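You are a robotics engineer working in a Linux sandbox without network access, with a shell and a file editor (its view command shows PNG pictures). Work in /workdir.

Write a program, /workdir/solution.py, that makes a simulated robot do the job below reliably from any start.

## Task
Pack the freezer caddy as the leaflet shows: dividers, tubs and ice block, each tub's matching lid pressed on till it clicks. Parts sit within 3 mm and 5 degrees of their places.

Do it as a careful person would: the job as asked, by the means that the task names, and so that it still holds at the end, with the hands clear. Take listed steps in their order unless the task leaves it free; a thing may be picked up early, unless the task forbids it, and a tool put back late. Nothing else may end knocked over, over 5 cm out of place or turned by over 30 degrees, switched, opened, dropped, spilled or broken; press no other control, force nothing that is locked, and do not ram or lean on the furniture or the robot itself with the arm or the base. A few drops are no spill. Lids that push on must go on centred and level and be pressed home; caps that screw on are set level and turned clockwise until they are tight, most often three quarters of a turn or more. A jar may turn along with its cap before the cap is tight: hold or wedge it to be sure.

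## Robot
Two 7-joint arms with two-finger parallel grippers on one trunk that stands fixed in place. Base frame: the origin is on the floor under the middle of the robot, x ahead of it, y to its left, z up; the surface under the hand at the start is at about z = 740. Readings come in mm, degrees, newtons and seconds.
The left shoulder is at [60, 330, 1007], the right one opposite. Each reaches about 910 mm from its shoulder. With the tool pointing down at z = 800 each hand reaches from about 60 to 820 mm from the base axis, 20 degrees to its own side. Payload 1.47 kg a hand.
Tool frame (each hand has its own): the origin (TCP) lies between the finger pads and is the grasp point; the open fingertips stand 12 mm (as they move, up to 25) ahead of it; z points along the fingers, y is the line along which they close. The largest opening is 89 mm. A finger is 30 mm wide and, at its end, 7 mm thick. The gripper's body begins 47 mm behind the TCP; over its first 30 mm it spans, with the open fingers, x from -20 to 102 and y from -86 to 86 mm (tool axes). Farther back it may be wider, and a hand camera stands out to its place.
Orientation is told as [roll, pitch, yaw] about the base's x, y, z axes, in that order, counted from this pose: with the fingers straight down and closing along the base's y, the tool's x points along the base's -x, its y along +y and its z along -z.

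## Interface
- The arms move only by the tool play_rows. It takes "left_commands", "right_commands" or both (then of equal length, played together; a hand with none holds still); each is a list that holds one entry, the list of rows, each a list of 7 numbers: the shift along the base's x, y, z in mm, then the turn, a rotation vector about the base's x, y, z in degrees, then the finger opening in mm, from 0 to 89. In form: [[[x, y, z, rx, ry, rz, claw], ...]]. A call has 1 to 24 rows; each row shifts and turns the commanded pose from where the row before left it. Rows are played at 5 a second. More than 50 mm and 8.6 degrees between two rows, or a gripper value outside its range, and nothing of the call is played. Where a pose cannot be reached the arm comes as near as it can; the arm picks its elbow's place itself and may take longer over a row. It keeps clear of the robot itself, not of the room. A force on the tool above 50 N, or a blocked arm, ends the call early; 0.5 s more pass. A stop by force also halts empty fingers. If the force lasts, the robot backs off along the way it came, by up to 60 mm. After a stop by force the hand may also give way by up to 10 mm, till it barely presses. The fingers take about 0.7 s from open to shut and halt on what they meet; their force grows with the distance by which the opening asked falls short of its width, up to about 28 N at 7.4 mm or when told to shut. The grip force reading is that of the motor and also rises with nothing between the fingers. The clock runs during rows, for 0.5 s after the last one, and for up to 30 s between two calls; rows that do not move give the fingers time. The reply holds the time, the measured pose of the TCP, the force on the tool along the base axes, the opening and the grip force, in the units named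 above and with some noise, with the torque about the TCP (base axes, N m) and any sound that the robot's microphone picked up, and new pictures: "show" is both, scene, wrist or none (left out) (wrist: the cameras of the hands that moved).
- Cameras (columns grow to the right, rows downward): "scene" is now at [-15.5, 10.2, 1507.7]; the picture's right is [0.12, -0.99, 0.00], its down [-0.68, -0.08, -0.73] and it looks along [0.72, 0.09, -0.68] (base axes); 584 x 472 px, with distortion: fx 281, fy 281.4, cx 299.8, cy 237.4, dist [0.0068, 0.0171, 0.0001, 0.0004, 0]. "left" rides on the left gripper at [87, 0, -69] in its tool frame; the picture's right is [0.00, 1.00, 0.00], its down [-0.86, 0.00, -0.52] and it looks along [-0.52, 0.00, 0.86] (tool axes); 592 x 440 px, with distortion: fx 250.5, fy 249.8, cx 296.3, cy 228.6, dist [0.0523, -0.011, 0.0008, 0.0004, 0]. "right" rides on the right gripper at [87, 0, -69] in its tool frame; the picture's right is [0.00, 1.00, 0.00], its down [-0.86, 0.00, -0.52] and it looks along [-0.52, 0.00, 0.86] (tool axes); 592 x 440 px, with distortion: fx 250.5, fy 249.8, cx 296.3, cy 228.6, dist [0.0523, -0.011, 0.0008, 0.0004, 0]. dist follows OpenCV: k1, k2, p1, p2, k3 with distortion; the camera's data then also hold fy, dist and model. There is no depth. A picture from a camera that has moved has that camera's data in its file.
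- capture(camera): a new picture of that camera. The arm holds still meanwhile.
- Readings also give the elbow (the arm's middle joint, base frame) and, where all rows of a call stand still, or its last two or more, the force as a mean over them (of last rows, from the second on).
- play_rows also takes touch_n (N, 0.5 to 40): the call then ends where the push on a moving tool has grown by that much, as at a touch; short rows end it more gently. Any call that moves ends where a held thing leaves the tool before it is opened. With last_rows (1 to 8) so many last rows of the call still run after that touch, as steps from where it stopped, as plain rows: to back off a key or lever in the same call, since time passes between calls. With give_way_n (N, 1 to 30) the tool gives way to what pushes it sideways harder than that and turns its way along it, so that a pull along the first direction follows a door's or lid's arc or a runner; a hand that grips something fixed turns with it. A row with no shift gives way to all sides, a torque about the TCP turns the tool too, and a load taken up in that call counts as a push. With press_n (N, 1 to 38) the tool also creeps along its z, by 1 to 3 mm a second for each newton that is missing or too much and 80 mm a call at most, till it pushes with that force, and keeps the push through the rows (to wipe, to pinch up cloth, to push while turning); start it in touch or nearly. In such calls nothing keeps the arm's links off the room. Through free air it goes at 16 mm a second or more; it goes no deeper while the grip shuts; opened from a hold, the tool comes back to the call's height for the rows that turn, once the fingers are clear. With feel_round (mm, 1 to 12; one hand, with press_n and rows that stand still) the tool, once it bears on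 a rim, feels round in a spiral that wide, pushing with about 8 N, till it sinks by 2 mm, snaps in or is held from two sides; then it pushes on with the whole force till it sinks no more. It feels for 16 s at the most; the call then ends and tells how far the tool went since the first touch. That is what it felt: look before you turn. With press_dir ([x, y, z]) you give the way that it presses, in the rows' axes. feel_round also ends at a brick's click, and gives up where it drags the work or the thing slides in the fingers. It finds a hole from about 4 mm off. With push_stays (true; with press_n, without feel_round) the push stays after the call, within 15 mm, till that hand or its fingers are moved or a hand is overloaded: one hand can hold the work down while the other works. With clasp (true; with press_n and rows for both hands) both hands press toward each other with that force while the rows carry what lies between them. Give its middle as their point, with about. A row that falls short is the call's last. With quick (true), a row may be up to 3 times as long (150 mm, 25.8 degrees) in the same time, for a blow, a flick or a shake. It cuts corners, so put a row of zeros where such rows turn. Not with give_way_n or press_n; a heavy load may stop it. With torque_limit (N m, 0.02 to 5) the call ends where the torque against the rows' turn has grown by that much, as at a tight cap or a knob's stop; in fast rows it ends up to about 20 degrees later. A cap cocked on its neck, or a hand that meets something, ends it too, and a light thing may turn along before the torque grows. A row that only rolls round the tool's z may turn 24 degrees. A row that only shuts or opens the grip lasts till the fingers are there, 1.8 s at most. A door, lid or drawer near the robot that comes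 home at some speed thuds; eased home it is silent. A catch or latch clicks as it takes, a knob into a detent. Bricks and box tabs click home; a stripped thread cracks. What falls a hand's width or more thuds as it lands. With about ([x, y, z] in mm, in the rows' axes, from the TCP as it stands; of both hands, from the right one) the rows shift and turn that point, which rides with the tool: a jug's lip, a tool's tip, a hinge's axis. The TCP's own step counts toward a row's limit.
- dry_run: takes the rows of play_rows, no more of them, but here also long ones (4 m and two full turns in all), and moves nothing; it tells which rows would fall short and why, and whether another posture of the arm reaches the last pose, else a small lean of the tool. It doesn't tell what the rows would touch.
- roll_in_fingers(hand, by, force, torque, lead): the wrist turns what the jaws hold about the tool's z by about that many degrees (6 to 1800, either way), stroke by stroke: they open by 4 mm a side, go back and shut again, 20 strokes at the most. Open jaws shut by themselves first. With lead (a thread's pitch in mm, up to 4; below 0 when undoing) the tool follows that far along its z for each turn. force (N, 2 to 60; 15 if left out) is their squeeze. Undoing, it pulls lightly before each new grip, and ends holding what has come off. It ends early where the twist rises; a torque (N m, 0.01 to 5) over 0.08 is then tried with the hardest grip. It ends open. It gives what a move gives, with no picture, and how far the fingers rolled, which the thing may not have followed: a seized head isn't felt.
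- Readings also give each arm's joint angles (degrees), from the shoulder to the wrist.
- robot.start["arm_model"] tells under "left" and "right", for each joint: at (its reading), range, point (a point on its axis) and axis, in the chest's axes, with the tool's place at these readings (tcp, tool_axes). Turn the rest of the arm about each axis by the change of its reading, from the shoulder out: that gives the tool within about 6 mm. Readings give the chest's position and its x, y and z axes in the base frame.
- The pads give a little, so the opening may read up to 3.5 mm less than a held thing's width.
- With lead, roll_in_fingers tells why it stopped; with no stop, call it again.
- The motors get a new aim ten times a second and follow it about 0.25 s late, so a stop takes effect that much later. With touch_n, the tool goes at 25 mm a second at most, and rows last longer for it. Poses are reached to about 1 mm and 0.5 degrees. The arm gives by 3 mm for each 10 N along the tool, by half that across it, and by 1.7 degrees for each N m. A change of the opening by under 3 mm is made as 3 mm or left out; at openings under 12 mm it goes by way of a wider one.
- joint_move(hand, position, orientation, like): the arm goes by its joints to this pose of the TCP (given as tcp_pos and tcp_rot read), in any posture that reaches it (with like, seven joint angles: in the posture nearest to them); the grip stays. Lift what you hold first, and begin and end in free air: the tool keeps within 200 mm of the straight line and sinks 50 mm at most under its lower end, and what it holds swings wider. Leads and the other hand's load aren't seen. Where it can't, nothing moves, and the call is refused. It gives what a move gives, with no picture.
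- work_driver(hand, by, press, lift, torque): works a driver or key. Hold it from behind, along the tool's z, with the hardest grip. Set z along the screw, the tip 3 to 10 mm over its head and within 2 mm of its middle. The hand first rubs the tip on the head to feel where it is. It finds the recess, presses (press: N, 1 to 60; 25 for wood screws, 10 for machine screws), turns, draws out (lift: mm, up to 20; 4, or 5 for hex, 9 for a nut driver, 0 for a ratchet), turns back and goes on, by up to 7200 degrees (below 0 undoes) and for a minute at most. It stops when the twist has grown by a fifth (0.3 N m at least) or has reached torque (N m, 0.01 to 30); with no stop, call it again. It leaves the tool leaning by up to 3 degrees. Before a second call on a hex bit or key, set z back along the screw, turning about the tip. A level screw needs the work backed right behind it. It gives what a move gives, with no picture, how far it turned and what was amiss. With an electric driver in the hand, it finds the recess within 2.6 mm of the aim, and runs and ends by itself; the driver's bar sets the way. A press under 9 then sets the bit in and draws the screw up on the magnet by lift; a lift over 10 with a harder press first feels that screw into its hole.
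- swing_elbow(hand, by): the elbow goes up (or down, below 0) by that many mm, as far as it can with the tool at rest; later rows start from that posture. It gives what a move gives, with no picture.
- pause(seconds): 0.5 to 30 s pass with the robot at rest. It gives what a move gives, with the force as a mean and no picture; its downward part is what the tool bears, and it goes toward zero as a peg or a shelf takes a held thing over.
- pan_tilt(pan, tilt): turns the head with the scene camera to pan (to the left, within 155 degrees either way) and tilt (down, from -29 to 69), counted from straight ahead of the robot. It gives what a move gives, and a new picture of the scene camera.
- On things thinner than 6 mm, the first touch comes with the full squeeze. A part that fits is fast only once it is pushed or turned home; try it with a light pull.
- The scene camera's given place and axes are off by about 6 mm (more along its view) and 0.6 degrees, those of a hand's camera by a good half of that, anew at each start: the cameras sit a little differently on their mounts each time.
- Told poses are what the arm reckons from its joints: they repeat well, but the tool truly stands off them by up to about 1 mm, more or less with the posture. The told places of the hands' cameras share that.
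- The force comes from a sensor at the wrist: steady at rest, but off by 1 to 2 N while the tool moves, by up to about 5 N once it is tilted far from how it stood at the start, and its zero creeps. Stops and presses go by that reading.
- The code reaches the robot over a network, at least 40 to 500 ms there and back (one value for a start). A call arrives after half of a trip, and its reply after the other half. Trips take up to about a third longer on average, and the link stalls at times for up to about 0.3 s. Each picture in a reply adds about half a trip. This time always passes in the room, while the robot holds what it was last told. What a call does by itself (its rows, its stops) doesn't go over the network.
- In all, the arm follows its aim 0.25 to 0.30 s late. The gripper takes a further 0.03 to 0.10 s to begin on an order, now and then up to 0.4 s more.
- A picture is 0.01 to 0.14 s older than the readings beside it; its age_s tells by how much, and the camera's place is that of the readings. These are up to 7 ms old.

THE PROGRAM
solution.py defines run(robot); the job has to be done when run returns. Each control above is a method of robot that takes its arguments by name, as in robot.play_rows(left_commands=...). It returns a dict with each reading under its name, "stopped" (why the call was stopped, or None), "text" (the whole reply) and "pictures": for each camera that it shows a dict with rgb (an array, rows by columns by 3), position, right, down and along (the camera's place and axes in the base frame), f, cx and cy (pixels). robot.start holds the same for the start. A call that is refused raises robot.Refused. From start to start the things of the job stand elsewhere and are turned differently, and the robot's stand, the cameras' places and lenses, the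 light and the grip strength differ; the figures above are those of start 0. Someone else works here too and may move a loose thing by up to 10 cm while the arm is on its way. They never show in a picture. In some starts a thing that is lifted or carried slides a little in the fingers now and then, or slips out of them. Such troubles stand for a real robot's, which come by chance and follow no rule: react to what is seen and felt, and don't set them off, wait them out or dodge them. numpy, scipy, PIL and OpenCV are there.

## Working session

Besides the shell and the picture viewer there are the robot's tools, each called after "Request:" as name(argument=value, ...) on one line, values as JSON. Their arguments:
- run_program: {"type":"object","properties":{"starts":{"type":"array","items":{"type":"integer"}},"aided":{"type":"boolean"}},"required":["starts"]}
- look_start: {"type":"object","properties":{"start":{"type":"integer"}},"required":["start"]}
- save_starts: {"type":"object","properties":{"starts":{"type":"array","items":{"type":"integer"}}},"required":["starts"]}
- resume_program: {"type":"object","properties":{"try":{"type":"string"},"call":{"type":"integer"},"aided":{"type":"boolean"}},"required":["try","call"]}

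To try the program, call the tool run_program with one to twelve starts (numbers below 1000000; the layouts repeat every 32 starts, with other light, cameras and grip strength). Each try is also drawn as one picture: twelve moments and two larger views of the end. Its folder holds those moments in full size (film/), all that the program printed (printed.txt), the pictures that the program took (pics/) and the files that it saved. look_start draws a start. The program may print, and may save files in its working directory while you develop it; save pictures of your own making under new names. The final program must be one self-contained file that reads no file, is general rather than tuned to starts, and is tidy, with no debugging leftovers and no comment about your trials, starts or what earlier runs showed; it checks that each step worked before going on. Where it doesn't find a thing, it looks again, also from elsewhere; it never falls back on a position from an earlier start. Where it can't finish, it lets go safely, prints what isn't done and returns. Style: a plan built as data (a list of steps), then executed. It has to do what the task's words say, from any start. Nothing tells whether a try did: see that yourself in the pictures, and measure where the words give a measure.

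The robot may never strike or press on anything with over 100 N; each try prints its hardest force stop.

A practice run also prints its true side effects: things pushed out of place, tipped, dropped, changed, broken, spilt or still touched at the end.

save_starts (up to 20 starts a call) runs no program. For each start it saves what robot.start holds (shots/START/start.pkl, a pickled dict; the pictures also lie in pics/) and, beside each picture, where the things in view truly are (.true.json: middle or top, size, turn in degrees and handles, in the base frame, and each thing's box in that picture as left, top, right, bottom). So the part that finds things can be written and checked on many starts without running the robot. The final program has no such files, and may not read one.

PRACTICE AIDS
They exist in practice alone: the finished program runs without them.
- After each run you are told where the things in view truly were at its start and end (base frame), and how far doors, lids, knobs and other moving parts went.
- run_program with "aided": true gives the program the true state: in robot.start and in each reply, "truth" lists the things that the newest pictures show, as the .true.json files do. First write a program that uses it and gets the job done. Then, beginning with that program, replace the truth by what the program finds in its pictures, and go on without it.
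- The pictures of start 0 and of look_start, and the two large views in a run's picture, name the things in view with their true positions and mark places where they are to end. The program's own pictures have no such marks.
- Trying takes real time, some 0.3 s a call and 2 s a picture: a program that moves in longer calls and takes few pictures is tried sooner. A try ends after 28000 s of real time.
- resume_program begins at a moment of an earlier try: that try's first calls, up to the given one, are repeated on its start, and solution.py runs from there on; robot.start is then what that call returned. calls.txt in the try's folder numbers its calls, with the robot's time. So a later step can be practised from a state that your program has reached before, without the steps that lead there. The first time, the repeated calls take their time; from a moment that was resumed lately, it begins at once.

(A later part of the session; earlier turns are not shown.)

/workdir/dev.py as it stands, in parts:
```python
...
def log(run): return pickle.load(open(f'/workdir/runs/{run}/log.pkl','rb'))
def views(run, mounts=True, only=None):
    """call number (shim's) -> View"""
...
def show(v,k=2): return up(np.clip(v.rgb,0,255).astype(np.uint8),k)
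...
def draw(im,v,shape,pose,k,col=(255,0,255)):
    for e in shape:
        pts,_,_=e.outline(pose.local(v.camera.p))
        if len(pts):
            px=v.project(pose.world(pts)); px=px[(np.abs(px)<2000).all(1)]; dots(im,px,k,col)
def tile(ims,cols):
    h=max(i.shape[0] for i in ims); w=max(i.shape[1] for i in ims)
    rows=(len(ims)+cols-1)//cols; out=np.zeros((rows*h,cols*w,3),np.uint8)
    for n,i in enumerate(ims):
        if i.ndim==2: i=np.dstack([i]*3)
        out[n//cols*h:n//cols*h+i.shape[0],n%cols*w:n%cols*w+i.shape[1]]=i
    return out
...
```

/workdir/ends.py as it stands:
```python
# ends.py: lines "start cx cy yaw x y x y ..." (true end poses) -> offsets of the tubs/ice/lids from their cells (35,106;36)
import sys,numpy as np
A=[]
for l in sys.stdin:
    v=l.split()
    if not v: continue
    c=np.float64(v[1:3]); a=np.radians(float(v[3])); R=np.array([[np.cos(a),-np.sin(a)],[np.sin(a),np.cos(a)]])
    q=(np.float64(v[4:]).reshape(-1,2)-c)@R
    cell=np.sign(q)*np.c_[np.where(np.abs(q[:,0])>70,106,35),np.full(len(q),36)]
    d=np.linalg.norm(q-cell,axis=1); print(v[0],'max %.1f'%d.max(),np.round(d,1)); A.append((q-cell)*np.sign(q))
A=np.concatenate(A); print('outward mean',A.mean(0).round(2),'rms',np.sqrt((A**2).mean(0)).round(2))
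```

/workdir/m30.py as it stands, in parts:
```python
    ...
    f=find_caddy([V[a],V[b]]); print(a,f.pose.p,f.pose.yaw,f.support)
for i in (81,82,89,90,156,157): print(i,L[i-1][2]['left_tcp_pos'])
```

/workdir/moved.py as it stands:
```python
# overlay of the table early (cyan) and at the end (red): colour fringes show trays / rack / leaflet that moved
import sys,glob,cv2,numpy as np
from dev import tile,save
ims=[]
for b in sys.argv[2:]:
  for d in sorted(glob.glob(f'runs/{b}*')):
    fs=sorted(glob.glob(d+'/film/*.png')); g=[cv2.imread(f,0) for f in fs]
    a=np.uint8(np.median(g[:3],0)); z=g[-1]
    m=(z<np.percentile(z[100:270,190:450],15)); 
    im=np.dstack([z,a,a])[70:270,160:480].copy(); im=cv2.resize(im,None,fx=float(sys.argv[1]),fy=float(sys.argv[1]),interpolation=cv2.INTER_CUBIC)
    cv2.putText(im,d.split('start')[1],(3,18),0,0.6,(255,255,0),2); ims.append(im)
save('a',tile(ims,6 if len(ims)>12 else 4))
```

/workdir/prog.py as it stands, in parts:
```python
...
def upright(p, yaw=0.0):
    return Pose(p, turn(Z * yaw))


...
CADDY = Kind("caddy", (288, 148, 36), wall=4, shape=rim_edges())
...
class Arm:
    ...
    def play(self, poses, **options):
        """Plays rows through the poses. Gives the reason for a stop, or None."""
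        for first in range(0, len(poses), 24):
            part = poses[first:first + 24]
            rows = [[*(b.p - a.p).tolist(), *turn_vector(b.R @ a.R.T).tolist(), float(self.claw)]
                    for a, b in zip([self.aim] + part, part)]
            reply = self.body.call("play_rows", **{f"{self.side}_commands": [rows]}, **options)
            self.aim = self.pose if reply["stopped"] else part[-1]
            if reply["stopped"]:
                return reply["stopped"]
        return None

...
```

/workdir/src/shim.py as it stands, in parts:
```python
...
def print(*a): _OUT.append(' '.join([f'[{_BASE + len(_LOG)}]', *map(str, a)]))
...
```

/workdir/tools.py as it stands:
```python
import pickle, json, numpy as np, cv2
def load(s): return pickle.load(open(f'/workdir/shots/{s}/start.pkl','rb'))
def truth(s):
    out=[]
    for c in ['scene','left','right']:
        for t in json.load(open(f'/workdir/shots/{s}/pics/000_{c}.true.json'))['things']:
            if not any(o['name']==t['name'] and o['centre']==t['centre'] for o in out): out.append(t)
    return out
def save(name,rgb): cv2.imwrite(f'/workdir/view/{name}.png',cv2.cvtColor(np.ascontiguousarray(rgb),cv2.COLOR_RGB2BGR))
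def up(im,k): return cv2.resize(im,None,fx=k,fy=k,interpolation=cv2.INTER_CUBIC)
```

Request:
run_program(starts=[134,135,136,137,138,139,140,141,142,143,144,145])

```text
start 134: the program ran to its end; ended at 1122 s after 574 calls; force stops 0; side effects: none; picture: runs/037_start134/film.png
truly, at the start (base frame, mm): freezer caddy middle [519.0, 46.0, 758.0], turned -100.0 degrees; long divider middle [735.0, 35.0, 762.0], turned -91.0 degrees; short divider middle [665.0, 115.0, 762.0], turned -91.0 degrees; short divider middle [662.0, -41.0, 762.0], turned -91.0 degrees; short divider middle [698.0, -42.0, 762.0], turned -91.0 degrees; frozen tomato tub middle [616.0, 353.0, 772.0], turned -89.0 degrees; frozen tomato tub middle [522.0, 443.0, 772.0], turned -89.0 degrees; frozen tomato tub middle [728.0, 286.0, 772.0], turned -54.0 degrees; frozen broth tub middle [523.0, 352.0, 772.0], turned -89.0 degrees; frozen spinach tub middle [617.0, 262.0, 772.0], turned -89.0 degrees; frozen spinach tub middle [707.0, 394.0, 772.0], turned 143.0 degrees; frozen broth tub middle [614.0, 444.0, 772.0], turned -89.0 degrees; ice block middle [524.0, 261.0, 776.0], turned -89.0 degrees; tub lid middle [483.0, -365.0, 750.0], turned -91.0 degrees; tub lid middle [579.0, -184.0, 750.0], turned -91.0 degrees; tub lid middle [683.0, -183.0, 750.0], turned -134.0 degrees
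truly, at the end (base frame, mm): freezer caddy middle [521.0, 45.0, 758.0], turned -100.0 degrees; long divider middle [521.0, 45.0, 762.0], turned -100.0 degrees; short divider middle [533.0, 114.0, 762.0], turned -9.0 degrees; short divider middle [521.0, 45.0, 762.0], turned -10.0 degrees; short divider middle [509.0, -24.0, 762.0], turned 170.0 degrees; frozen tomato tub middle [551.0, 4.0, 772.0], turned 141.0 degrees; frozen tomato tub middle [562.0, 72.0, 772.0], turned 132.0 degrees; frozen tomato tub middle [573.0, 143.0, 772.0], turned -90.0 degrees; frozen broth tub middle [480.0, 17.0, 772.0], turned -139.0 degrees; frozen spinach tub middle [503.0, 154.0, 772.0], turned -131.0 degrees; frozen spinach tub middle [492.0, 86.0, 772.0], turned 94.0 degrees; frozen broth tub middle [539.0, -66.0, 772.0], turned 131.0 degrees; ice block middle [469.0, -55.0, 776.0], turned -100.0 degrees; tub lid middle [562.0, 72.0, 798.0], turned -86.0 degrees; tub lid middle [573.0, 142.0, 799.0], turned -127.0 degrees; tub lid middle [551.0, 4.0, 798.0], turned -143.0 degrees
0 troubles; [574] The caddy is packed.

start 135: the program ran to its end; ended at 1193 s after 651 calls; force stops 0; side effects: none; picture: runs/037_start135/film.png
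truly, at the start (base frame, mm): freezer caddy middle [489.0, 5.0, 758.0], turned -81.0 degrees; long divider middle [740.0, 4.0, 762.0], turned -94.0 degrees; short divider middle [673.0, 87.0, 762.0], turned -94.0 degrees; short divider middle [663.0, -69.0, 762.0], turned -94.0 degrees; short divider middle [699.0, -71.0, 762.0], turned -94.0 degrees; frozen tomato tub middle [684.0, 336.0, 772.0], turned 109.0 degrees; frozen tomato tub middle [516.0, 412.0, 772.0], turned -89.0 degrees; frozen tomato tub middle [727.0, 239.0, 772.0], turned -62.0 degrees; frozen broth tub middle [575.0, 334.0, 772.0], turned 65.0 degrees; frozen spinach tub middle [612.0, 232.0, 772.0], turned -89.0 degrees; frozen spinach tub middle [702.0, 415.0, 772.0], turned -89.0 degrees; frozen broth tub middle [609.0, 414.0, 772.0], turned -89.0 degrees; ice block middle [515.0, 255.0, 776.0], turned -177.0 degrees; tub lid middle [508.0, -409.0, 750.0], turned -95.0 degrees; tub lid middle [617.0, -236.0, 750.0], turned -95.0 degrees; tub lid middle [697.0, -293.0, 750.0], turned 121.0 degrees
truly, at the end (base frame, mm): freezer caddy middle [492.0, 6.0, 758.0], turned -81.0 degrees; long divider middle [492.0, 6.0, 762.0], turned -81.0 degrees; short divider middle [502.0, -63.0, 762.0], turned 9.0 degrees; short divider middle [492.0, 6.0, 762.0], turned -171.0 degrees; short divider middle [481.0, 75.0, 762.0], turned -171.0 degrees; frozen tomato tub middle [533.0, -23.0, 772.0], turned -93.0 degrees; frozen tomato tub middle [521.0, 46.0, 772.0], turned 152.0 degrees; frozen tomato tub middle [512.0, 115.0, 772.0], turned -79.0 degrees; frozen broth tub middle [460.0, -33.0, 772.0], turned 23.0 degrees; frozen spinach tub middle [441.0, 104.0, 772.0], turned -113.0 degrees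; frozen spinach tub middle [452.0, 35.0, 772.0], turned -136.0 degrees; frozen broth tub middle [543.0, -93.0, 772.0], turned 149.0 degrees; ice block middle [472.0, -104.0, 776.0], turned 98.0 degrees; tub lid middle [533.0, -23.0, 798.0], turned -72.0 degrees; tub lid middle [521.0, 46.0, 799.0], turned -102.0 degrees; tub lid middle [512.0, 115.0, 798.0], turned 170.0 degrees
1 troubles; [651] The caddy is packed.

start 136: the program ran to its end; ended at 918 s after 579 calls; force stops 0; side effects: none; picture: runs/037_start136/film.png
truly, at the start (base frame, mm): freezer caddy middle [523.0, 9.0, 758.0], turned 107.0 degrees; long divider middle [788.0, -10.0, 762.0], turned -95.0 degrees; short divider middle [723.0, 74.0, 762.0], turned -95.0 degrees; short divider middle [710.0, -82.0, 762.0], turned -95.0 degrees; short divider middle [746.0, -85.0, 762.0], turned -95.0 degrees; frozen tomato tub middle [685.0, 337.0, 772.0], turned 113.0 degrees; frozen tomato tub middle [576.0, 440.0, 772.0], turned -90.0 degrees; frozen tomato tub middle [786.0, 303.0, 772.0], turned 29.0 degrees; frozen broth tub middle [576.0, 349.0, 772.0], turned -90.0 degrees; frozen spinach tub middle [669.0, 258.0, 772.0], turned -90.0 degrees; frozen spinach tub middle [777.0, 421.0, 772.0], turned -40.0 degrees; frozen broth tub middle [672.0, 456.0, 772.0], turned -93.0 degrees; ice block middle [557.0, 279.0, 776.0], turned 1.0 degrees; tub lid middle [570.0, -414.0, 750.0], turned -5.0 degrees; tub lid middle [651.0, -232.0, 750.0], turned -94.0 degrees; tub lid middle [737.0, -330.0, 750.0], turned -94.0 degrees
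truly, at the end (base frame, mm): freezer caddy middle [526.0, 10.0, 758.0], turned 107.0 degrees; long divider middle [526.0, 10.0, 762.0], turned -73.0 degrees; short divider middle [527.0, 9.0, 762.0], turned 17.0 degrees; short divider middle [506.0, 76.0, 762.0], turned -163.0 degrees; short divider middle [547.0, -57.0, 762.0], turned -163.0 degrees; frozen tomato tub middle [530.0, 121.0, 772.0], turned 94.0 degrees; frozen tomato tub middle [572.0, -13.0, 772.0], turned 156.0 degrees; frozen tomato tub middle [552.0, 54.0, 772.0], turned -74.0 degrees; frozen broth tub middle [502.0, -36.0, 772.0], turned -163.0 degrees; frozen spinach tub middle [461.0, 100.0, 772.0], turned -113.0 degrees; frozen spinach tub middle [482.0, 31.0, 772.0], turned -166.0 degrees; frozen broth tub middle [592.0, -82.0, 772.0], turned 155.0 degrees; ice block middle [523.0, -101.0, 776.0], turned -73.0 degrees; tub lid middle [572.0, -13.0, 798.0], turned 146.0 degrees; tub lid middle [552.0, 54.0, 798.0], turned -92.0 degrees; tub lid middle [530.0, 121.0, 798.0], turned -33.0 degrees
0 troubles; [579] The caddy is packed.

start 137: the program ran to its end; ended at 1032 s after 582 calls; force stops 0; side effects: none; picture: runs/037_start137/film.png
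truly, at the start (base frame, mm): freezer caddy middle [553.0, 100.0, 758.0], turned -89.0 degrees; long divider middle [746.0, 100.0, 762.0], turned -90.0 degrees; short divider middle [674.0, 178.0, 762.0], turned -90.0 degrees; short divider middle [674.0, 22.0, 762.0], turned -90.0 degrees; short divider middle [710.0, 22.0, 762.0], turned -90.0 degrees; frozen tomato tub middle [613.0, 442.0, 772.0], turned -89.0 degrees; frozen tomato tub middle [519.0, 531.0, 772.0], turned -89.0 degrees; frozen tomato tub middle [662.0, 348.0, 772.0], turned 158.0 degrees; frozen broth tub middle [520.0, 440.0, 772.0], turned -89.0 degrees; frozen spinach tub middle [695.0, 461.0, 772.0], turned -80.0 degrees; frozen spinach tub middle [682.0, 546.0, 772.0], turned 179.0 degrees; frozen broth tub middle [612.0, 533.0, 772.0], turned -89.0 degrees; ice block middle [561.0, 356.0, 776.0], turned 73.0 degrees; tub lid middle [496.0, -314.0, 750.0], turned -94.0 degrees; tub lid middle [583.0, -142.0, 750.0], turned 175.0 degrees; tub lid middle [700.0, -196.0, 750.0], turned 11.0 degrees
truly, at the end (base frame, mm): freezer caddy middle [556.0, 99.0, 758.0], turned -90.0 degrees; long divider middle [556.0, 99.0, 762.0], turned -90.0 degrees; short divider middle [556.0, 99.0, 762.0], turned 1.0 degrees; short divider middle [555.0, 169.0, 762.0], turned 0.0 degrees; short divider middle [556.0, 29.0, 762.0], turned 1.0 degrees; frozen tomato tub middle [592.0, 205.0, 772.0], turned -129.0 degrees; frozen tomato tub middle [592.0, 133.0, 772.0], turned 132.0 degrees; frozen tomato tub middle [592.0, 64.0, 772.0], turned 38.0 degrees; frozen broth tub middle [519.0, 63.0, 772.0], turned -135.0 degrees; frozen spinach tub middle [520.0, 134.0, 772.0], turned -125.0 degrees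; frozen spinach tub middle [521.0, 205.0, 772.0], turned 119.0 degrees; frozen broth tub middle [592.0, -7.0, 772.0], turned 131.0 degrees; ice block middle [521.0, -8.0, 776.0], turned 0.0 degrees; tub lid middle [592.0, 64.0, 798.0], turned -87.0 degrees; tub lid middle [592.0, 205.0, 798.0], turned -166.0 degrees; tub lid middle [592.0, 133.0, 798.0], turned 56.0 degrees
0 troubles; [582] The caddy is packed.

start 138: the program ran to its end; ended at 1024 s after 601 calls; force stops 0; side effects: none; picture: runs/037_start138/film.png
truly, at the start (base frame, mm): freezer caddy middle [519.0, 154.0, 758.0], turned -88.0 degrees; long divider middle [735.0, 134.0, 762.0], turned -92.0 degrees; short divider middle [666.0, 215.0, 762.0], turned -92.0 degrees; short divider middle [659.0, 59.0, 762.0], turned -92.0 degrees; short divider middle [695.0, 57.0, 762.0], turned -92.0 degrees; frozen tomato tub middle [610.0, 462.0, 772.0], turned -90.0 degrees; frozen tomato tub middle [501.0, 562.0, 772.0], turned -124.0 degrees; frozen tomato tub middle [703.0, 371.0, 772.0], turned -90.0 degrees; frozen broth tub middle [517.0, 462.0, 772.0], turned -90.0 degrees; frozen spinach tub middle [610.0, 371.0, 772.0], turned -90.0 degrees; frozen spinach tub middle [687.0, 464.0, 772.0], turned 8.0 degrees; frozen broth tub middle [648.0, 553.0, 772.0], turned 112.0 degrees; ice block middle [517.0, 371.0, 776.0], turned -90.0 degrees; tub lid middle [580.0, -275.0, 750.0], turned -82.0 degrees; tub lid middle [592.0, -86.0, 750.0], turned -87.0 degrees; tub lid middle [681.0, -87.0, 750.0], turned -43.0 degrees
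truly, at the end (base frame, mm): freezer caddy middle [521.0, 154.0, 758.0], turned -88.0 degrees; long divider middle [521.0, 153.0, 762.0], turned -88.0 degrees; short divider middle [523.0, 84.0, 762.0], turned 2.0 degrees; short divider middle [519.0, 223.0, 762.0], turned 2.0 degrees; short divider middle [521.0, 154.0, 762.0], turned 2.0 degrees; frozen tomato tub middle [555.0, 189.0, 772.0], turned 143.0 degrees; frozen tomato tub middle [558.0, 120.0, 772.0], turned 93.0 degrees; frozen tomato tub middle [554.0, 261.0, 772.0], turned -121.0 degrees; frozen broth tub middle [486.0, 117.0, 772.0], turned -138.0 degrees; frozen spinach tub middle [481.0, 257.0, 772.0], turned -133.0 degrees; frozen spinach tub middle [484.0, 187.0, 772.0], turned -35.0 degrees; frozen broth tub middle [559.0, 48.0, 772.0], turned -26.0 degrees; ice block middle [490.0, 46.0, 776.0], turned -88.0 degrees; tub lid middle [555.0, 189.0, 798.0], turned -118.0 degrees; tub lid middle [554.0, 261.0, 798.0], turned -59.0 degrees; tub lid middle [558.0, 120.0, 799.0], turned 55.0 degrees
1 troubles; [601] The caddy is packed.

start 139: the program ran to its end; ended at 1036 s after 561 calls; force stops 0; side effects: none; picture: runs/037_start139/film.png
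truly, at the start (base frame, mm): freezer caddy middle [524.0, 111.0, 758.0], turned 175.0 degrees; long divider middle [794.0, 40.0, 762.0], turned -89.0 degrees; short divider middle [720.0, 116.0, 762.0], turned -89.0 degrees; short divider middle [724.0, -40.0, 762.0], turned -89.0 degrees; short divider middle [760.0, -39.0, 762.0], turned -89.0 degrees; frozen tomato tub middle [658.0, 354.0, 772.0], turned -91.0 degrees; frozen tomato tub middle [567.0, 447.0, 772.0], turned -91.0 degrees; frozen tomato tub middle [758.0, 290.0, 772.0], turned -40.0 degrees; frozen broth tub middle [565.0, 356.0, 772.0], turned -91.0 degrees; frozen spinach tub middle [651.0, 283.0, 772.0], turned -93.0 degrees; frozen spinach tub middle [762.0, 379.0, 772.0], turned 36.0 degrees; frozen broth tub middle [659.0, 445.0, 772.0], turned -91.0 degrees; ice block middle [563.0, 265.0, 776.0], turned -91.0 degrees; tub lid middle [547.0, -367.0, 750.0], turned -87.0 degrees; tub lid middle [631.0, -180.0, 750.0], turned -87.0 degrees; tub lid middle [717.0, -226.0, 750.0], turned 14.0 degrees
truly, at the end (base frame, mm): freezer caddy middle [445.0, 118.0, 758.0], turned 176.0 degrees; long divider middle [445.0, 118.0, 762.0], turned -4.0 degrees; short divider middle [375.0, 123.0, 762.0], turned -94.0 degrees; short divider middle [445.0, 118.0, 762.0], turned -94.0 degrees; short divider middle [515.0, 112.0, 762.0], turned -94.0 degrees; frozen tomato tub middle [483.0, 151.0, 772.0], turned -155.0 degrees; frozen tomato tub middle [413.0, 156.0, 772.0], turned -135.0 degrees; frozen tomato tub middle [342.0, 162.0, 772.0], turned -78.0 degrees; frozen broth tub middle [476.0, 80.0, 772.0], turned -141.0 degrees; frozen spinach tub middle [335.0, 91.0, 772.0], turned -48.0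 degrees; frozen spinach tub middle [408.0, 85.0, 772.0], turned -8.0 degrees; frozen broth tub middle [553.0, 147.0, 772.0], turned -136.0 degrees; ice block middle [549.0, 74.0, 776.0], turned -95.0 degrees; tub lid middle [483.0, 151.0, 798.0], turned 2.0 degrees; tub lid middle [342.0, 162.0, 798.0], turned -7.0 degrees; tub lid middle [413.0, 157.0, 799.0], turned 145.0 degrees
0 troubles; [561] The caddy is packed.

start 140: the program ran to its end; ended at 977 s after 600 calls; force stops 0; side effects: none; picture: runs/037_start140/film.png
truly, at the start (base frame, mm): freezer caddy middle [529.0, -62.0, 758.0], turned 155.0 degrees; long divider middle [796.0, -50.0, 762.0], turned -90.0 degrees; short divider middle [724.0, 28.0, 762.0], turned -90.0 degrees; short divider middle [724.0, -128.0, 762.0], turned -90.0 degrees; short divider middle [760.0, -128.0, 762.0], turned -90.0 degrees; frozen tomato tub middle [653.0, 268.0, 772.0], turned -91.0 degrees; frozen tomato tub middle [555.0, 371.0, 772.0], turned -105.0 degrees; frozen tomato tub middle [740.0, 220.0, 772.0], turned 154.0 degrees; frozen broth tub middle [560.0, 270.0, 772.0], turned -91.0 degrees; frozen spinach tub middle [651.0, 177.0, 772.0], turned -91.0 degrees; frozen spinach tub middle [757.0, 313.0, 772.0], turned -49.0 degrees; frozen broth tub middle [655.0, 359.0, 772.0], turned -91.0 degrees; ice block middle [548.0, 189.0, 776.0], turned -3.0 degrees; tub lid middle [570.0, -456.0, 750.0], turned -90.0 degrees; tub lid middle [747.0, -267.0, 750.0], turned -132.0 degrees; tub lid middle [757.0, -367.0, 750.0], turned -90.0 degrees
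truly, at the end (base frame, mm): freezer caddy middle [531.0, -61.0, 758.0], turned 155.0 degrees; long divider middle [530.0, -61.0, 762.0], turned 155.0 degrees; short divider middle [531.0, -61.0, 762.0], turned -115.0 degrees; short divider middle [468.0, -31.0, 762.0], turned -115.0 degrees; short divider middle [594.0, -91.0, 762.0], turned -115.0 degrees; frozen tomato tub middle [450.0, 16.0, 772.0], turned -154.0 degrees; frozen tomato tub middle [577.0, -45.0, 772.0], turned -165.0 degrees; frozen tomato tub middle [513.0, -14.0, 772.0], turned 108.0 degrees; frozen broth tub middle [546.0, -109.0, 772.0], turned -152.0 degrees; frozen spinach tub middle [484.0, -78.0, 772.0], turned -142.0 degrees; frozen spinach tub middle [420.0, -49.0, 772.0], turned -30.0 degrees; frozen broth tub middle [642.0, -74.0, 772.0], turned -151.0 degrees; ice block middle [611.0, -139.0, 776.0], turned -25.0 degrees; tub lid middle [577.0, -45.0, 799.0], turned -70.0 degrees; tub lid middle [513.0, -14.0, 798.0], turned 161.0 degrees; tub lid middle [450.0, 16.0, 798.0], turned -65.0 degrees
1 troubles; [600] The caddy is packed.

start 141: the program ran to its end; ended at 957 s after 574 calls; force stops 0; side effects: none; picture: runs/037_start141/film.png
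truly, at the start (base frame, mm): freezer caddy middle [560.0, 170.0, 758.0], turned -98.0 degrees; long divider middle [796.0, 150.0, 762.0], turned -90.0 degrees; short divider middle [724.0, 228.0, 762.0], turned -90.0 degrees; short divider middle [724.0, 72.0, 762.0], turned -90.0 degrees; short divider middle [760.0, 72.0, 762.0], turned -90.0 degrees; frozen tomato tub middle [654.0, 499.0, 772.0], turned -88.0 degrees; frozen tomato tub middle [558.0, 586.0, 772.0], turned -88.0 degrees; frozen tomato tub middle [696.0, 410.0, 772.0], turned -70.0 degrees; frozen broth tub middle [561.0, 495.0, 772.0], turned -88.0 degrees; frozen spinach tub middle [743.0, 506.0, 772.0], turned -27.0 degrees; frozen spinach tub middle [744.0, 593.0, 772.0], turned -88.0 degrees; frozen broth tub middle [651.0, 590.0, 772.0], turned -88.0 degrees; ice block middle [593.0, 419.0, 776.0], turned 66.0 degrees; tub lid middle [531.0, -235.0, 750.0], turned 37.0 degrees; tub lid middle [724.0, -75.0, 750.0], turned 11.0 degrees; tub lid middle [727.0, -156.0, 750.0], turned -91.0 degrees
truly, at the end (base frame, mm): freezer caddy middle [562.0, 169.0, 758.0], turned -98.0 degrees; long divider middle [562.0, 169.0, 762.0], turned -98.0 degrees; short divider middle [573.0, 238.0, 762.0], turned -8.0 degrees; short divider middle [562.0, 169.0, 762.0], turned -8.0 degrees; short divider middle [552.0, 100.0, 762.0], turned -8.0 degrees; frozen tomato tub middle [614.0, 268.0, 772.0], turned -142.0 degrees; frozen tomato tub middle [593.0, 129.0, 772.0], turned 119.0 degrees; frozen tomato tub middle [603.0, 199.0, 772.0], turned -119.0 degrees; frozen broth tub middle [521.0, 138.0, 772.0], turned -123.0 degrees; frozen spinach tub middle [542.0, 278.0, 772.0], turned -91.0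 degrees; frozen spinach tub middle [532.0, 209.0, 772.0], turned -141.0 degrees; frozen broth tub middle [582.0, 59.0, 772.0], turned 124.0 degrees; ice block middle [512.0, 69.0, 776.0], turned -8.0 degrees; tub lid middle [593.0, 129.0, 798.0], turned 77.0 degrees; tub lid middle [614.0, 268.0, 798.0], turned 88.0 degrees; tub lid middle [603.0, 199.0, 799.0], turned -60.0 degrees
2 troubles; [574] The caddy is packed.

start 142: the program ran to its end; ended at 1141 s after 556 calls; force stops 0; side effects: none; picture: runs/037_start142/film.png
truly, at the start (base frame, mm): freezer caddy middle [479.0, 111.0, 758.0], turned 169.0 degrees; long divider middle [746.0, 100.0, 762.0], turned -90.0 degrees; short divider middle [674.0, 178.0, 762.0], turned -90.0 degrees; short divider middle [674.0, 22.0, 762.0], turned -90.0 degrees; short divider middle [710.0, 22.0, 762.0], turned -90.0 degrees; frozen tomato tub middle [686.0, 423.0, 772.0], turned 153.0 degrees; frozen tomato tub middle [530.0, 533.0, 772.0], turned -153.0 degrees; frozen tomato tub middle [711.0, 332.0, 772.0], turned -91.0 degrees; frozen broth tub middle [521.0, 436.0, 772.0], turned 15.0 degrees; frozen spinach tub middle [618.0, 335.0, 772.0], turned -91.0 degrees; frozen spinach tub middle [715.0, 514.0, 772.0], turned -91.0 degrees; frozen broth tub middle [612.0, 522.0, 772.0], turned -12.0 degrees; ice block middle [525.0, 337.0, 776.0], turned -91.0 degrees; tub lid middle [517.0, -330.0, 750.0], turned -85.0 degrees; tub lid middle [594.0, -141.0, 750.0], turned -85.0 degrees; tub lid middle [689.0, -139.0, 750.0], turned 81.0 degrees
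truly, at the end (base frame, mm): freezer caddy middle [481.0, 110.0, 758.0], turned 169.0 degrees; long divider middle [481.0, 110.0, 762.0], turned -11.0 degrees; short divider middle [550.0, 96.0, 762.0], turned -101.0 degrees; short divider middle [413.0, 123.0, 762.0], turned -101.0 degrees; short divider middle [481.0, 110.0, 762.0], turned -101.0 degrees; frozen tomato tub middle [454.0, 152.0, 772.0], turned 108.0 degrees; frozen tomato tub middle [523.0, 139.0, 772.0], turned 141.0 degrees; frozen tomato tub middle [383.0, 166.0, 772.0], turned -144.0 degrees; frozen broth tub middle [510.0, 67.0, 772.0], turned -48.0 degrees; frozen spinach tub middle [370.0, 95.0, 772.0], turned -58.0 degrees; frozen spinach tub middle [440.0, 81.0, 772.0], turned -157.0 degrees; frozen broth tub middle [592.0, 125.0, 772.0], turned -73.0 degrees; ice block middle [579.0, 54.0, 776.0], turned -101.0 degrees; tub lid middle [524.0, 139.0, 799.0], turned -126.0 degrees; tub lid middle [383.0, 166.0, 798.0], turned -46.0 degrees; tub lid middle [454.0, 152.0, 799.0], turned 145.0 degrees
1 troubles; [556] The caddy is packed.

start 143: the program ran to its end; ended at 1115 s after 604 calls; force stops 0; side effects: none; picture: runs/037_start143/film.png
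truly, at the start (base frame, mm): freezer caddy middle [563.0, -15.0, 758.0], turned -101.0 degrees; long divider middle [796.0, 0.0, 762.0], turned -90.0 degrees; short divider middle [724.0, 78.0, 762.0], turned -90.0 degrees; short divider middle [724.0, -78.0, 762.0], turned -90.0 degrees; short divider middle [760.0, -78.0, 762.0], turned -90.0 degrees; frozen tomato tub middle [660.0, 312.0, 772.0], turned -90.0 degrees; frozen tomato tub middle [550.0, 382.0, 772.0], turned 173.0 degrees; frozen tomato tub middle [747.0, 293.0, 772.0], turned -82.0 degrees; frozen broth tub middle [567.0, 312.0, 772.0], turned -90.0 degrees; frozen spinach tub middle [660.0, 221.0, 772.0], turned -90.0 degrees; frozen spinach tub middle [770.0, 382.0, 772.0], turned 28.0 degrees; frozen broth tub middle [660.0, 403.0, 772.0], turned -90.0 degrees; ice block middle [555.0, 231.0, 776.0], turned 108.0 degrees; tub lid middle [535.0, -415.0, 750.0], turned 66.0 degrees; tub lid middle [646.0, -251.0, 750.0], turned -95.0 degrees; tub lid middle [737.0, -297.0, 750.0], turned 134.0 degrees
truly, at the end (base frame, mm): freezer caddy middle [565.0, -16.0, 758.0], turned -101.0 degrees; long divider middle [565.0, -16.0, 762.0], turned -101.0 degrees; short divider middle [578.0, 53.0, 762.0], turned -11.0 degrees; short divider middle [565.0, -16.0, 762.0], turned 169.0 degrees; short divider middle [552.0, -85.0, 762.0], turned 169.0 degrees; frozen tomato tub middle [608.0, 12.0, 772.0], turned 145.0 degrees; frozen tomato tub middle [595.0, -57.0, 772.0], turned 77.0 degrees; frozen tomato tub middle [622.0, 82.0, 772.0], turned -118.0 degrees; frozen broth tub middle [524.0, -43.0, 772.0], turned -105.0 degrees; frozen spinach tub middle [551.0, 96.0, 772.0], turned -129.0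 degrees; frozen spinach tub middle [537.0, 25.0, 772.0], turned -14.0 degrees; frozen broth tub middle [580.0, -126.0, 772.0], turned 134.0 degrees; ice block middle [511.0, -114.0, 776.0], turned 79.0 degrees; tub lid middle [596.0, -57.0, 799.0], turned 91.0 degrees; tub lid middle [608.0, 12.0, 798.0], turned -121.0 degrees; tub lid middle [622.0, 82.0, 798.0], turned 163.0 degrees
1 troubles; [604] The caddy is packed.

start 144: the program ran to its end; ended at 980 s after 594 calls; force stops 0; side effects: none; picture: runs/037_start144/film.png
truly, at the start (base frame, mm): freezer caddy middle [553.0, 2.0, 758.0], turned -87.0 degrees; long divider middle [794.0, -14.0, 762.0], turned -91.0 degrees; short divider middle [723.0, 66.0, 762.0], turned -91.0 degrees; short divider middle [720.0, -90.0, 762.0], turned -91.0 degrees; short divider middle [756.0, -91.0, 762.0], turned -91.0 degrees; frozen tomato tub middle [723.0, 305.0, 772.0], turned -79.0 degrees; frozen tomato tub middle [561.0, 396.0, 772.0], turned -91.0 degrees; frozen tomato tub middle [746.0, 212.0, 772.0], turned -91.0 degrees; frozen broth tub middle [626.0, 313.0, 772.0], turned -4.0 degrees; frozen spinach tub middle [653.0, 213.0, 772.0], turned -91.0 degrees; frozen spinach tub middle [747.0, 394.0, 772.0], turned -91.0 degrees; frozen broth tub middle [661.0, 385.0, 772.0], turned -168.0 degrees; ice block middle [572.0, 234.0, 776.0], turned -84.0 degrees; tub lid middle [539.0, -428.0, 750.0], turned -92.0 degrees; tub lid middle [640.0, -250.0, 750.0], turned -92.0 degrees; tub lid middle [748.0, -289.0, 750.0], turned -127.0 degrees
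truly, at the end (base frame, mm): freezer caddy middle [555.0, 2.0, 758.0], turned -87.0 degrees; long divider middle [555.0, 3.0, 762.0], turned -87.0 degrees; short divider middle [554.0, 2.0, 762.0], turned 3.0 degrees; short divider middle [551.0, 72.0, 762.0], turned -177.0 degrees; short divider middle [558.0, -67.0, 762.0], turned -177.0 degrees; frozen tomato tub middle [589.0, 38.0, 772.0], turned 165.0 degrees; frozen tomato tub middle [593.0, -31.0, 772.0], turned 142.0 degrees; frozen tomato tub middle [586.0, 111.0, 772.0], turned -105.0 degrees; frozen broth tub middle [596.0, -103.0, 772.0], turned -119.0 degrees; frozen spinach tub middle [517.0, 35.0, 772.0], turned -114.0 degrees; frozen spinach tub middle [513.0, 105.0, 772.0], turned -132.0 degrees; frozen broth tub middle [520.0, -34.0, 772.0], turned 148.0 degrees; ice block middle [525.0, -106.0, 776.0], turned -87.0 degrees; tub lid middle [593.0, -31.0, 798.0], turned -84.0 degrees; tub lid middle [589.0, 38.0, 798.0], turned -110.0 degrees; tub lid middle [586.0, 111.0, 798.0], turned -77.0 degrees
1 troubles; [594] The caddy is packed.

start 145: the program ran to its end; ended at 1009 s after 515 calls; force stops 0; side effects: none; picture: runs/037_start145/film.png
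truly, at the start (base frame, mm): freezer caddy middle [522.0, 104.0, 758.0], turned -87.0 degrees; long divider middle [746.0, 100.0, 762.0], turned -90.0 degrees; short divider middle [674.0, 178.0, 762.0], turned -90.0 degrees; short divider middle [674.0, 22.0, 762.0], turned -90.0 degrees; short divider middle [710.0, 22.0, 762.0], turned -90.0 degrees; frozen tomato tub middle [604.0, 408.0, 772.0], turned -89.0 degrees; frozen tomato tub middle [506.0, 508.0, 772.0], turned -165.0 degrees; frozen tomato tub middle [708.0, 383.0, 772.0], turned -104.0 degrees; frozen broth tub middle [513.0, 418.0, 772.0], turned -165.0 degrees; frozen spinach tub middle [606.0, 317.0, 772.0], turned -89.0 degrees; frozen spinach tub middle [712.0, 500.0, 772.0], turned -108.0 degrees; frozen broth tub middle [603.0, 499.0, 772.0], turned -89.0 degrees; ice block middle [513.0, 316.0, 776.0], turned -89.0 degrees; tub lid middle [517.0, -263.0, 750.0], turned -11.0 degrees; tub lid middle [582.0, -157.0, 750.0], turned -80.0 degrees; tub lid middle [602.0, -248.0, 750.0], turned 4.0 degrees
truly, at the end (base frame, mm): freezer caddy middle [524.0, 103.0, 758.0], turned -87.0 degrees; long divider middle [524.0, 103.0, 762.0], turned -87.0 degrees; short divider middle [524.0, 103.0, 762.0], turned 3.0 degrees; short divider middle [520.0, 172.0, 762.0], turned 3.0 degrees; short divider middle [527.0, 33.0, 762.0], turned 3.0 degrees; frozen tomato tub middle [558.0, 138.0, 772.0], turned 144.0 degrees; frozen tomato tub middle [562.0, 70.0, 772.0], turned 63.0 degrees; frozen tomato tub middle [554.0, 212.0, 772.0], turned -135.0 degrees; frozen broth tub middle [490.0, 66.0, 772.0], turned 154.0 degrees; frozen spinach tub middle [486.0, 136.0, 772.0], turned -121.0 degrees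; frozen spinach tub middle [483.0, 205.0, 772.0], turned -160.0 degrees; frozen broth tub middle [565.0, -1.0, 772.0], turned 139.0 degrees; ice block middle [495.0, -5.0, 776.0], turned -87.0 degrees; tub lid middle [562.0, 70.0, 798.0], turned 32.0 degrees; tub lid middle [554.0, 212.0, 798.0], turned -62.0 degrees; tub lid middle [558.0, 138.0, 798.0], turned 47.0 degrees
0 troubles; [515] The caddy is packed.
```

```bash
cd /workdir && cat > e037.txt <<'E'
134 521 45 -100 551 4 562 72 573 143 480 17 503 154 492 86 539 -66 469 -55
135 492 6 -81 533 -23 521 46 512 115 460 -33 441 104 452 35 543 -93 472 -104
136 526 10 107 530 121 572 -13 552 54 502 -36 461 100 482 31 592 -82 523 -101
137 556 99 -90 592 205 592 133 592 64 519 63 520 134 521 205 592 -7 521 -8
138 521 154 -88 555 189 558 120 554 261 486 117 481 257 484 187 559 48 490 46
139 445 118 176 483 151 413 156 342 162 476 80 335 91 408 85 553 147 549 74
140 531 -61 155 450 16 577 -45 513 -14 546 -109 484 -78 420 -49 642 -74 611 -139
141 562 169 -98 614 268 593 129 603 199 521 138 542 278 532 209 582 59 512 69
142 481 110 169 454 152 523 139 383 166 510 67 370 95 440 81 592 125 579 54
143 565 -16 -101 608 12 595 -57 622 82 524 -43 551 96 537 25 580 -126 511 -114
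144 555 2 -87 589 38 593 -31 586 111 596 -103 517 35 513 105 520 -34 525 -106
145 524 103 -87 558 138 562 70 554 212 490 66 486 136 483 205 565 -1 495 -5
E
python3 ends.py < e037.txt; python3 m55.py 037 | head -5
cat > tr.sh <<'E'
grep "Trouble with" runs/$1*/out.txt | sed 's/runs.[0-9]*_//; s/.out.txt//; s/ at -*[0-9]*, -*[0-9]* mm from the caddy.s middle//; s/Trouble with//' | cut -c1-120
E
sh tr.sh 037; grep -n -B6 -A8 "second look" runs/037_start139/out.txt | cut -c1-190; python3 moved.py 1.2 037
```

```text
134 max 2.6 [0.7 1.3 1.9 0.6 1.9 0.5 1.  2.6]
135 max 2.3 [0.1 1.1 1.7 2.3 1.6 1.  1.1 1.1]
136 max 2.1 [1.1 1.3 1.8 2.  0.9 2.1 1.3 1. ]
137 max 1.4 [0.  1.  0.  1.4 0.  1.  0.  1.4]
138 max 2.1 [1.4 0.3 0.7 0.8 1.7 0.7 2.1 1.5]
139 max 2.3 [0.7 0.5 0.7 1.4 2.3 0.6 0.5 1. ]
140 max 2.1 [0.4 2.1 1.6 1.6 0.8 0.3 0.9 1. ]
141 max 1.9 [1.9 0.4 0.6 1.4 1.3 0.8 0.9 0.4]
142 max 1.8 [0.5 0.8 0.9 1.8 0.1 0.4 0.1 0.9]
143 max 1.8 [1.1 1.4 1.7 1.1 1.5 0.7 0.9 1.8]
144 max 1.4 [0.8 0.2 1.4 1.1 0.2 1.1 1.2 0.5]
145 max 2.0 [1.8 0.2 1.3 0.2 0.2 2.  0.5 1.4]
outward mean [-0.04 -0.09] rms [0.89 0.83]
stand OFF mean [ 0.25  0.01 -0.94] sd [0.6  0.58 0.68] 100
first check mean [ 0.65 -0.22] sd [1.   0.76] slides 38.0
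last check mean [ 0.24  0.02 -0.53] sd [0.7  0.66 0.63]
true mean [0.25 0.1 ] sd [0.85 0.83]
measured-true mean [-0.01 -0.08] sd [0.51 0.59]
start135:[173]  the tomato tub: the fingers met something beside the tomato tub
start138:[267]  the red lid: the red lid is not where it was
start140:[295]  the red lid: the red lid is not where it was
start141:[362]  the spinach tub: the spinach tub is not where it was
start141:[399]  the spinach tub: the left arm was stopped in row 4 (left hand): the held thing left the tool; the comman
start142:[382]  the broth tub: the broth tub is not where it was
start143:[189]  the tomato tub: the tomato tub is not where it was
start144:[362]  the spinach tub: the spinach tub is not where it was
29-[105]    in hand [-0.14  0.11  0.    0.    0.   -0.09] 0.91 21
30-[106]    lowered [ 0.33 -0.05 -0.3 ] [-0.1   0.01 -0.1 ] [ 0.5 -0.1  0.6]
31-[111]    tips True [ 0.73 -0.42 -0.01] [0. 0. 0.] 85.56280955362112
32-[113]    pressed 2 [ 0.4 -0.2 -0.1] [-2.   1.2 10.8]
33-[114]    height -0.1
34-[117]    caddy [-0.06  0.45 -1.82 -0.04] 0.65 223 [0.12 0.11 0.06]
35:[119]    second look [(array([-0.06,  0.45, -1.82]), 0.65), (array([-0.06,  0.34, -1.78]), 0.68), (array([-0.06,  0.34, -1.79]), 0.68)]
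36-[119]    OFF [-0.31  0.07 -0.45 -0.03] 1.0 42
37-[119] STEP 2 the short divider at 0, 0 mm from the caddy's middle
38-[120]    take right cost 0.8 at [724.22 -40.02 744.  ] tilt [ 2.01 10.    0.  ] -88.45668298544233
39-[122]    spot [ 0.94  1.07 -0.28  0.14] 1.0 43
40-[125]    spot [ 0.04 -0.22 -0.21 -0.01] 1.0 43
41-[126]    gripped 3.9 24.7 [ 0.4 -0.6  0.1] [ 0.73 -0.05  0.9 ]
42-[127]    weighs 0.5
43-[130]    in hand [ 0.23 -0.86 -0.19  0.    0.    0.17] 1.0 41
```

View /workdir/view/a.png

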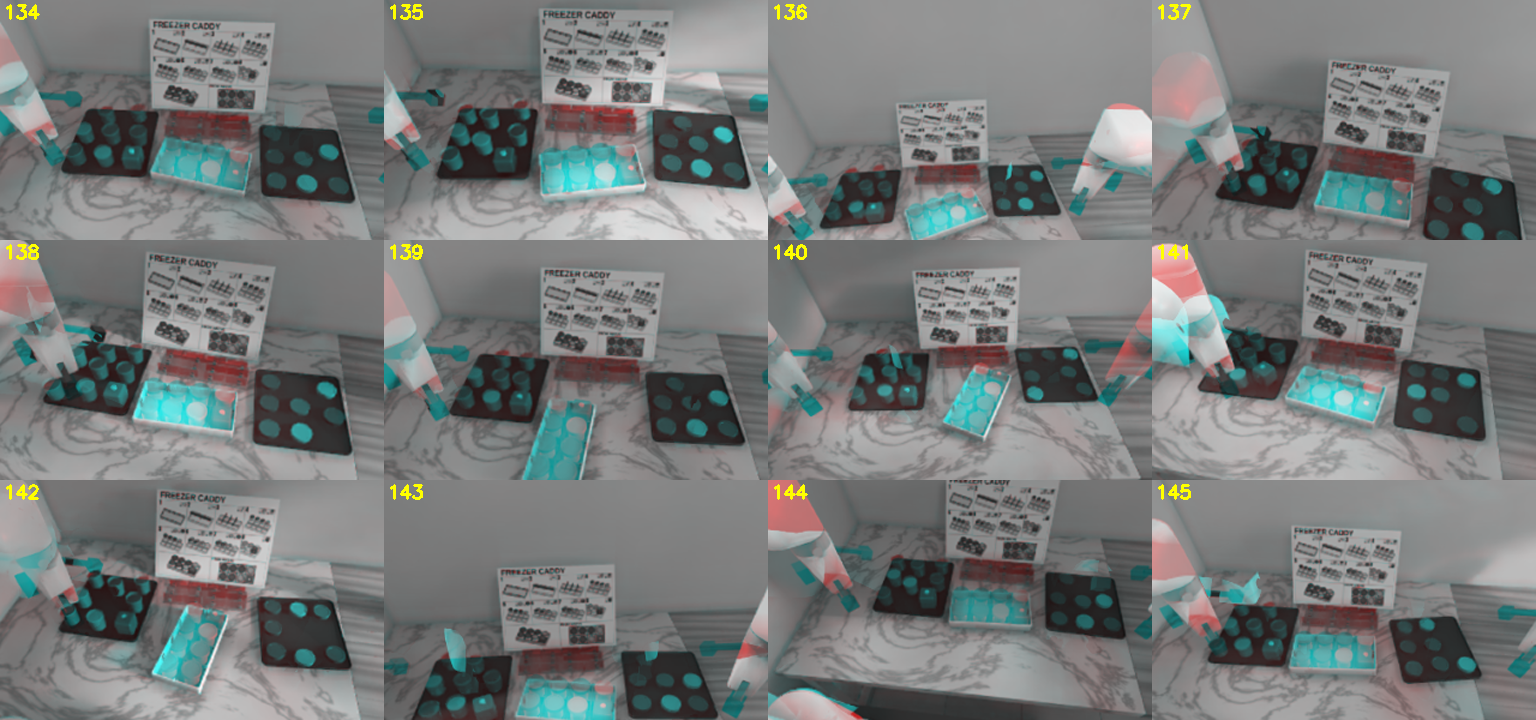

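```bash
cd /workdir && sed -n 1,16p runs/037_start139/out.txt | cut -c1-150; python3 - <<'E'
from dev import *
V=views('037_start139',only=list(range(1,30)))
L=log('037_start139')
ims=[]
for n,v in list(V.items())[:12]:
    im=show(v,1); draw(im,v,CADDY.shape[:1],upright((524,111,740),175),1); cv2.putText(im,str(n),(5,25),0,0.9,(255,255,0),2); ims.append(cv2.resize(im,None,fx=.6,fy=.6,interpolation=cv2.INTER_AREA))
save('a',tile(ims,4))
print([ (i+1,e.get('left_tcp_pos'),np.abs(e.get('left_ft_force')).max()) for i,(n,k,e) in enumerate(L[:26]) if n=='play_rows'])
E
```

```text
[0] STEP 0 the long divider at 0, 0 mm from the caddy's middle
[40]    elbow right [-7.0, -418.9, 1283.0] [-0.9, -331.0, 1298.1] [ 0.   0.6 -0.7] None
[67]    tray [ 634.   -270.21  740.  ] 4.0 57
[67]    tray [656.   353.79 740.  ] 178.0 45
[67] survey [443.01 115.74 740.  ] -4.544084010396318 19 2 []
[68]    take left cost 5.4 at [794.32  39.58 744.  ] tilt [-6.28 29.89  0.  ] 89.8266810965931
[70]    spot [-0.55  0.1  -0.22  0.01] 0.94 63
[73]    spot [-0.24 -0.22 -0.21  0.06] 0.83 48
[74]    gripped 3.9 24.4 [0.5 0.4 0. ] [-0.26  0.13 -0.13]
[75]    weighs 0.7
[78]    elbow left [-131.2, 336.0, 1234.9] [-86.0, 381.9, 1260.9] [ 0.3 -0.7 -0.7] None
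[79]    in hand [1.86 1.2  0.07 0.   0.   0.02] 0.86 59
[79]    caddy [ 0.39  0.28 -0.44 -0.07] 0.77 220 [0.24 0.08 0.06]
[81]    in hand [-0.25 -0.22 -0.3   0.    0.    0.17] 0.81 54
[82]    lowered [-0.09 -0.4  -0.45] [-0.1  -0.19  0.16] [ 1.  -0.2  1.7]
[87]    tips True [-0.12 -0.39  0.19] [0. 0. 0.] 175.26504071235092
[(1, [318.1, 636.2, 1039.2], np.float64(0.2)), (2, [354.4, 451.7, 1011.9], np.float64(0.3)), (3, [368.5, 380.1, 1000.4], np.float64(0.2)), (4, [389.1, 199.5, 901.0], np.float64(0.1)), (6, [389.3, 199.2, 840.7], np.float64(0.2)), (8, [388.8, 199.9, 900.7], np.float64(0.4)), (10, [388.7, 199.5, 840.3], np.float64(0.2)), (12, [389.0, 199.6, 840.4], np.float64(0.2)), (14, [389.1, 199.8, 870.5], np.float64(0.5)), (16, [389.3, 369.7, 900.4], np.float64(0.3)), (18, [389.9, 199.2, 899.7], np.float64(0.1)), (20, [390.0, 49.9, 899.8], np.float64(0.1)), (22, [360.1, 199.9, 870.3], np.float64(0.3)), (24, [390.2, 169.8, 838.8], np.float64(0.2)), (26, [369.8, 379.6, 999.3], np.float64(0.3))]
```

View /workdir/view/a.png

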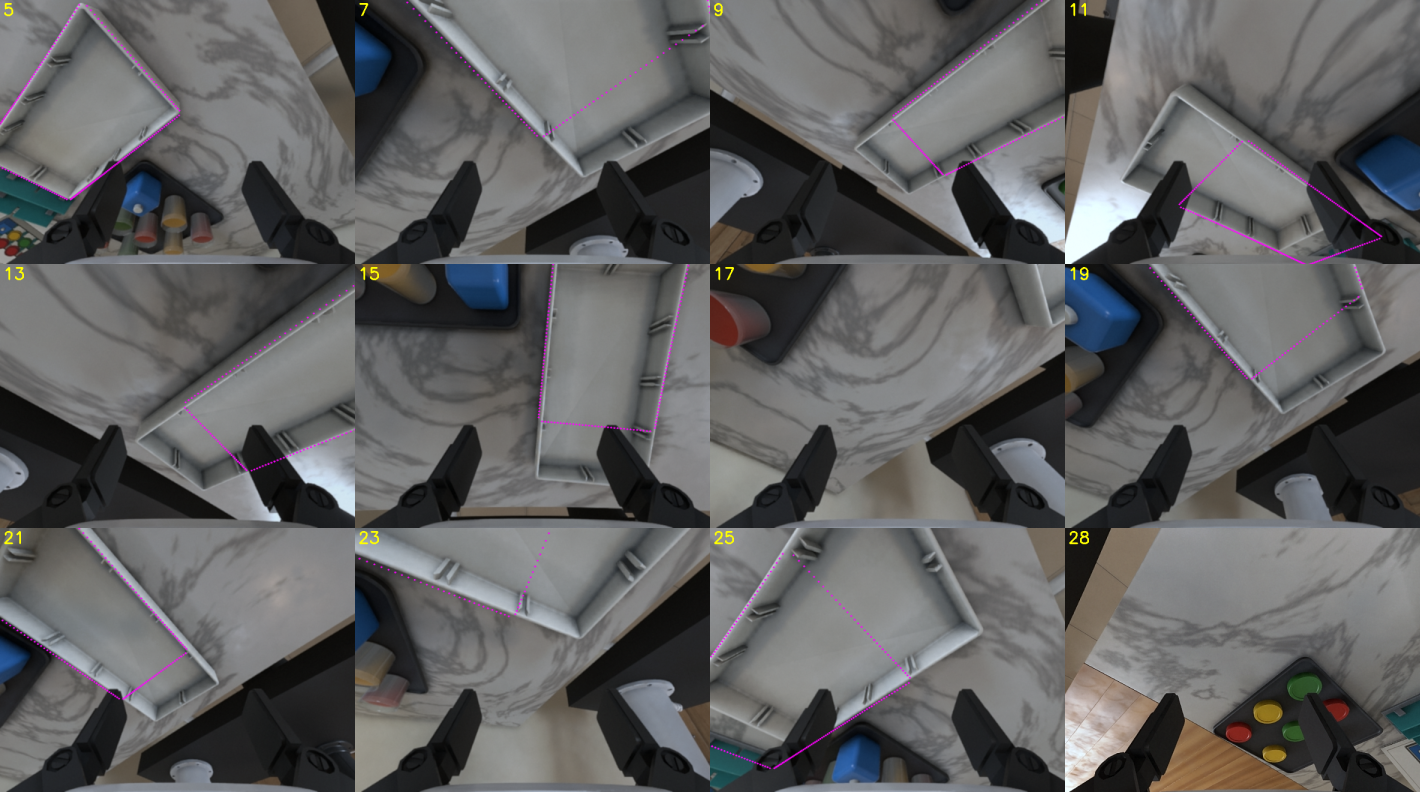

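```bash
cd /workdir && cat m52.py | head -50; grep -h "second look" runs/03[1257]*/out.txt | wc -l; grep -c "   caddy" runs/037*/out.txt | head -3
```

```text
import re,glob,sys,pickle,numpy as np,collections
G=collections.defaultdict(list)
for b in sys.argv[1:]:
  for d in sorted(glob.glob(f'runs/{b}*')):
    ls=open(d+'/out.txt').read().splitlines(); L=pickle.load(open(d+'/log.pkl','rb')); side=None; resc=None
    f=lambda i,s:L[i-1][2].get(s+'_ft_force',[np.nan]*3)[2]
    for l in ls:
        if 'STEP' in l: name=l.split()[5]
        m=re.search(r'take (\w+) cost (\S+)',l)
        if m: side=m[1]
        m=re.match(r'\[(\d+)\]    gripped (\S+)',l)
        if m and side:
            c=int(m[1]); G[name].append((f(c-3,side)-f(c+1,side),d[5:],c)); side=None
        m=re.search(r'RESCUE \w+ (\w+)',l)
        if m: resc=m[1]
        m=re.match(r'\[(\d+)\]    pinched (\w+)',l)
        if m and resc:
            c=int(m[1]); G['rescue '+resc].append((f(c-2,m[2])-f(c+1,m[2]),d[5:],c)); resc=None
np.set_printoptions(precision=1,suppress=True,linewidth=200)
for k,v in G.items():
    a=np.array([x[0] for x in v]); v=sorted([x for x in v if x[0]==x[0]])
    print(k,len(a),np.nanpercentile(a,[0,1,10,50,90,99,100]),[(round(x[0],1),*x[1:]) for x in v[-3:]])
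15
runs/037_start134/out.txt:44
runs/037_start135/out.txt:48
runs/037_start136/out.txt:46
```

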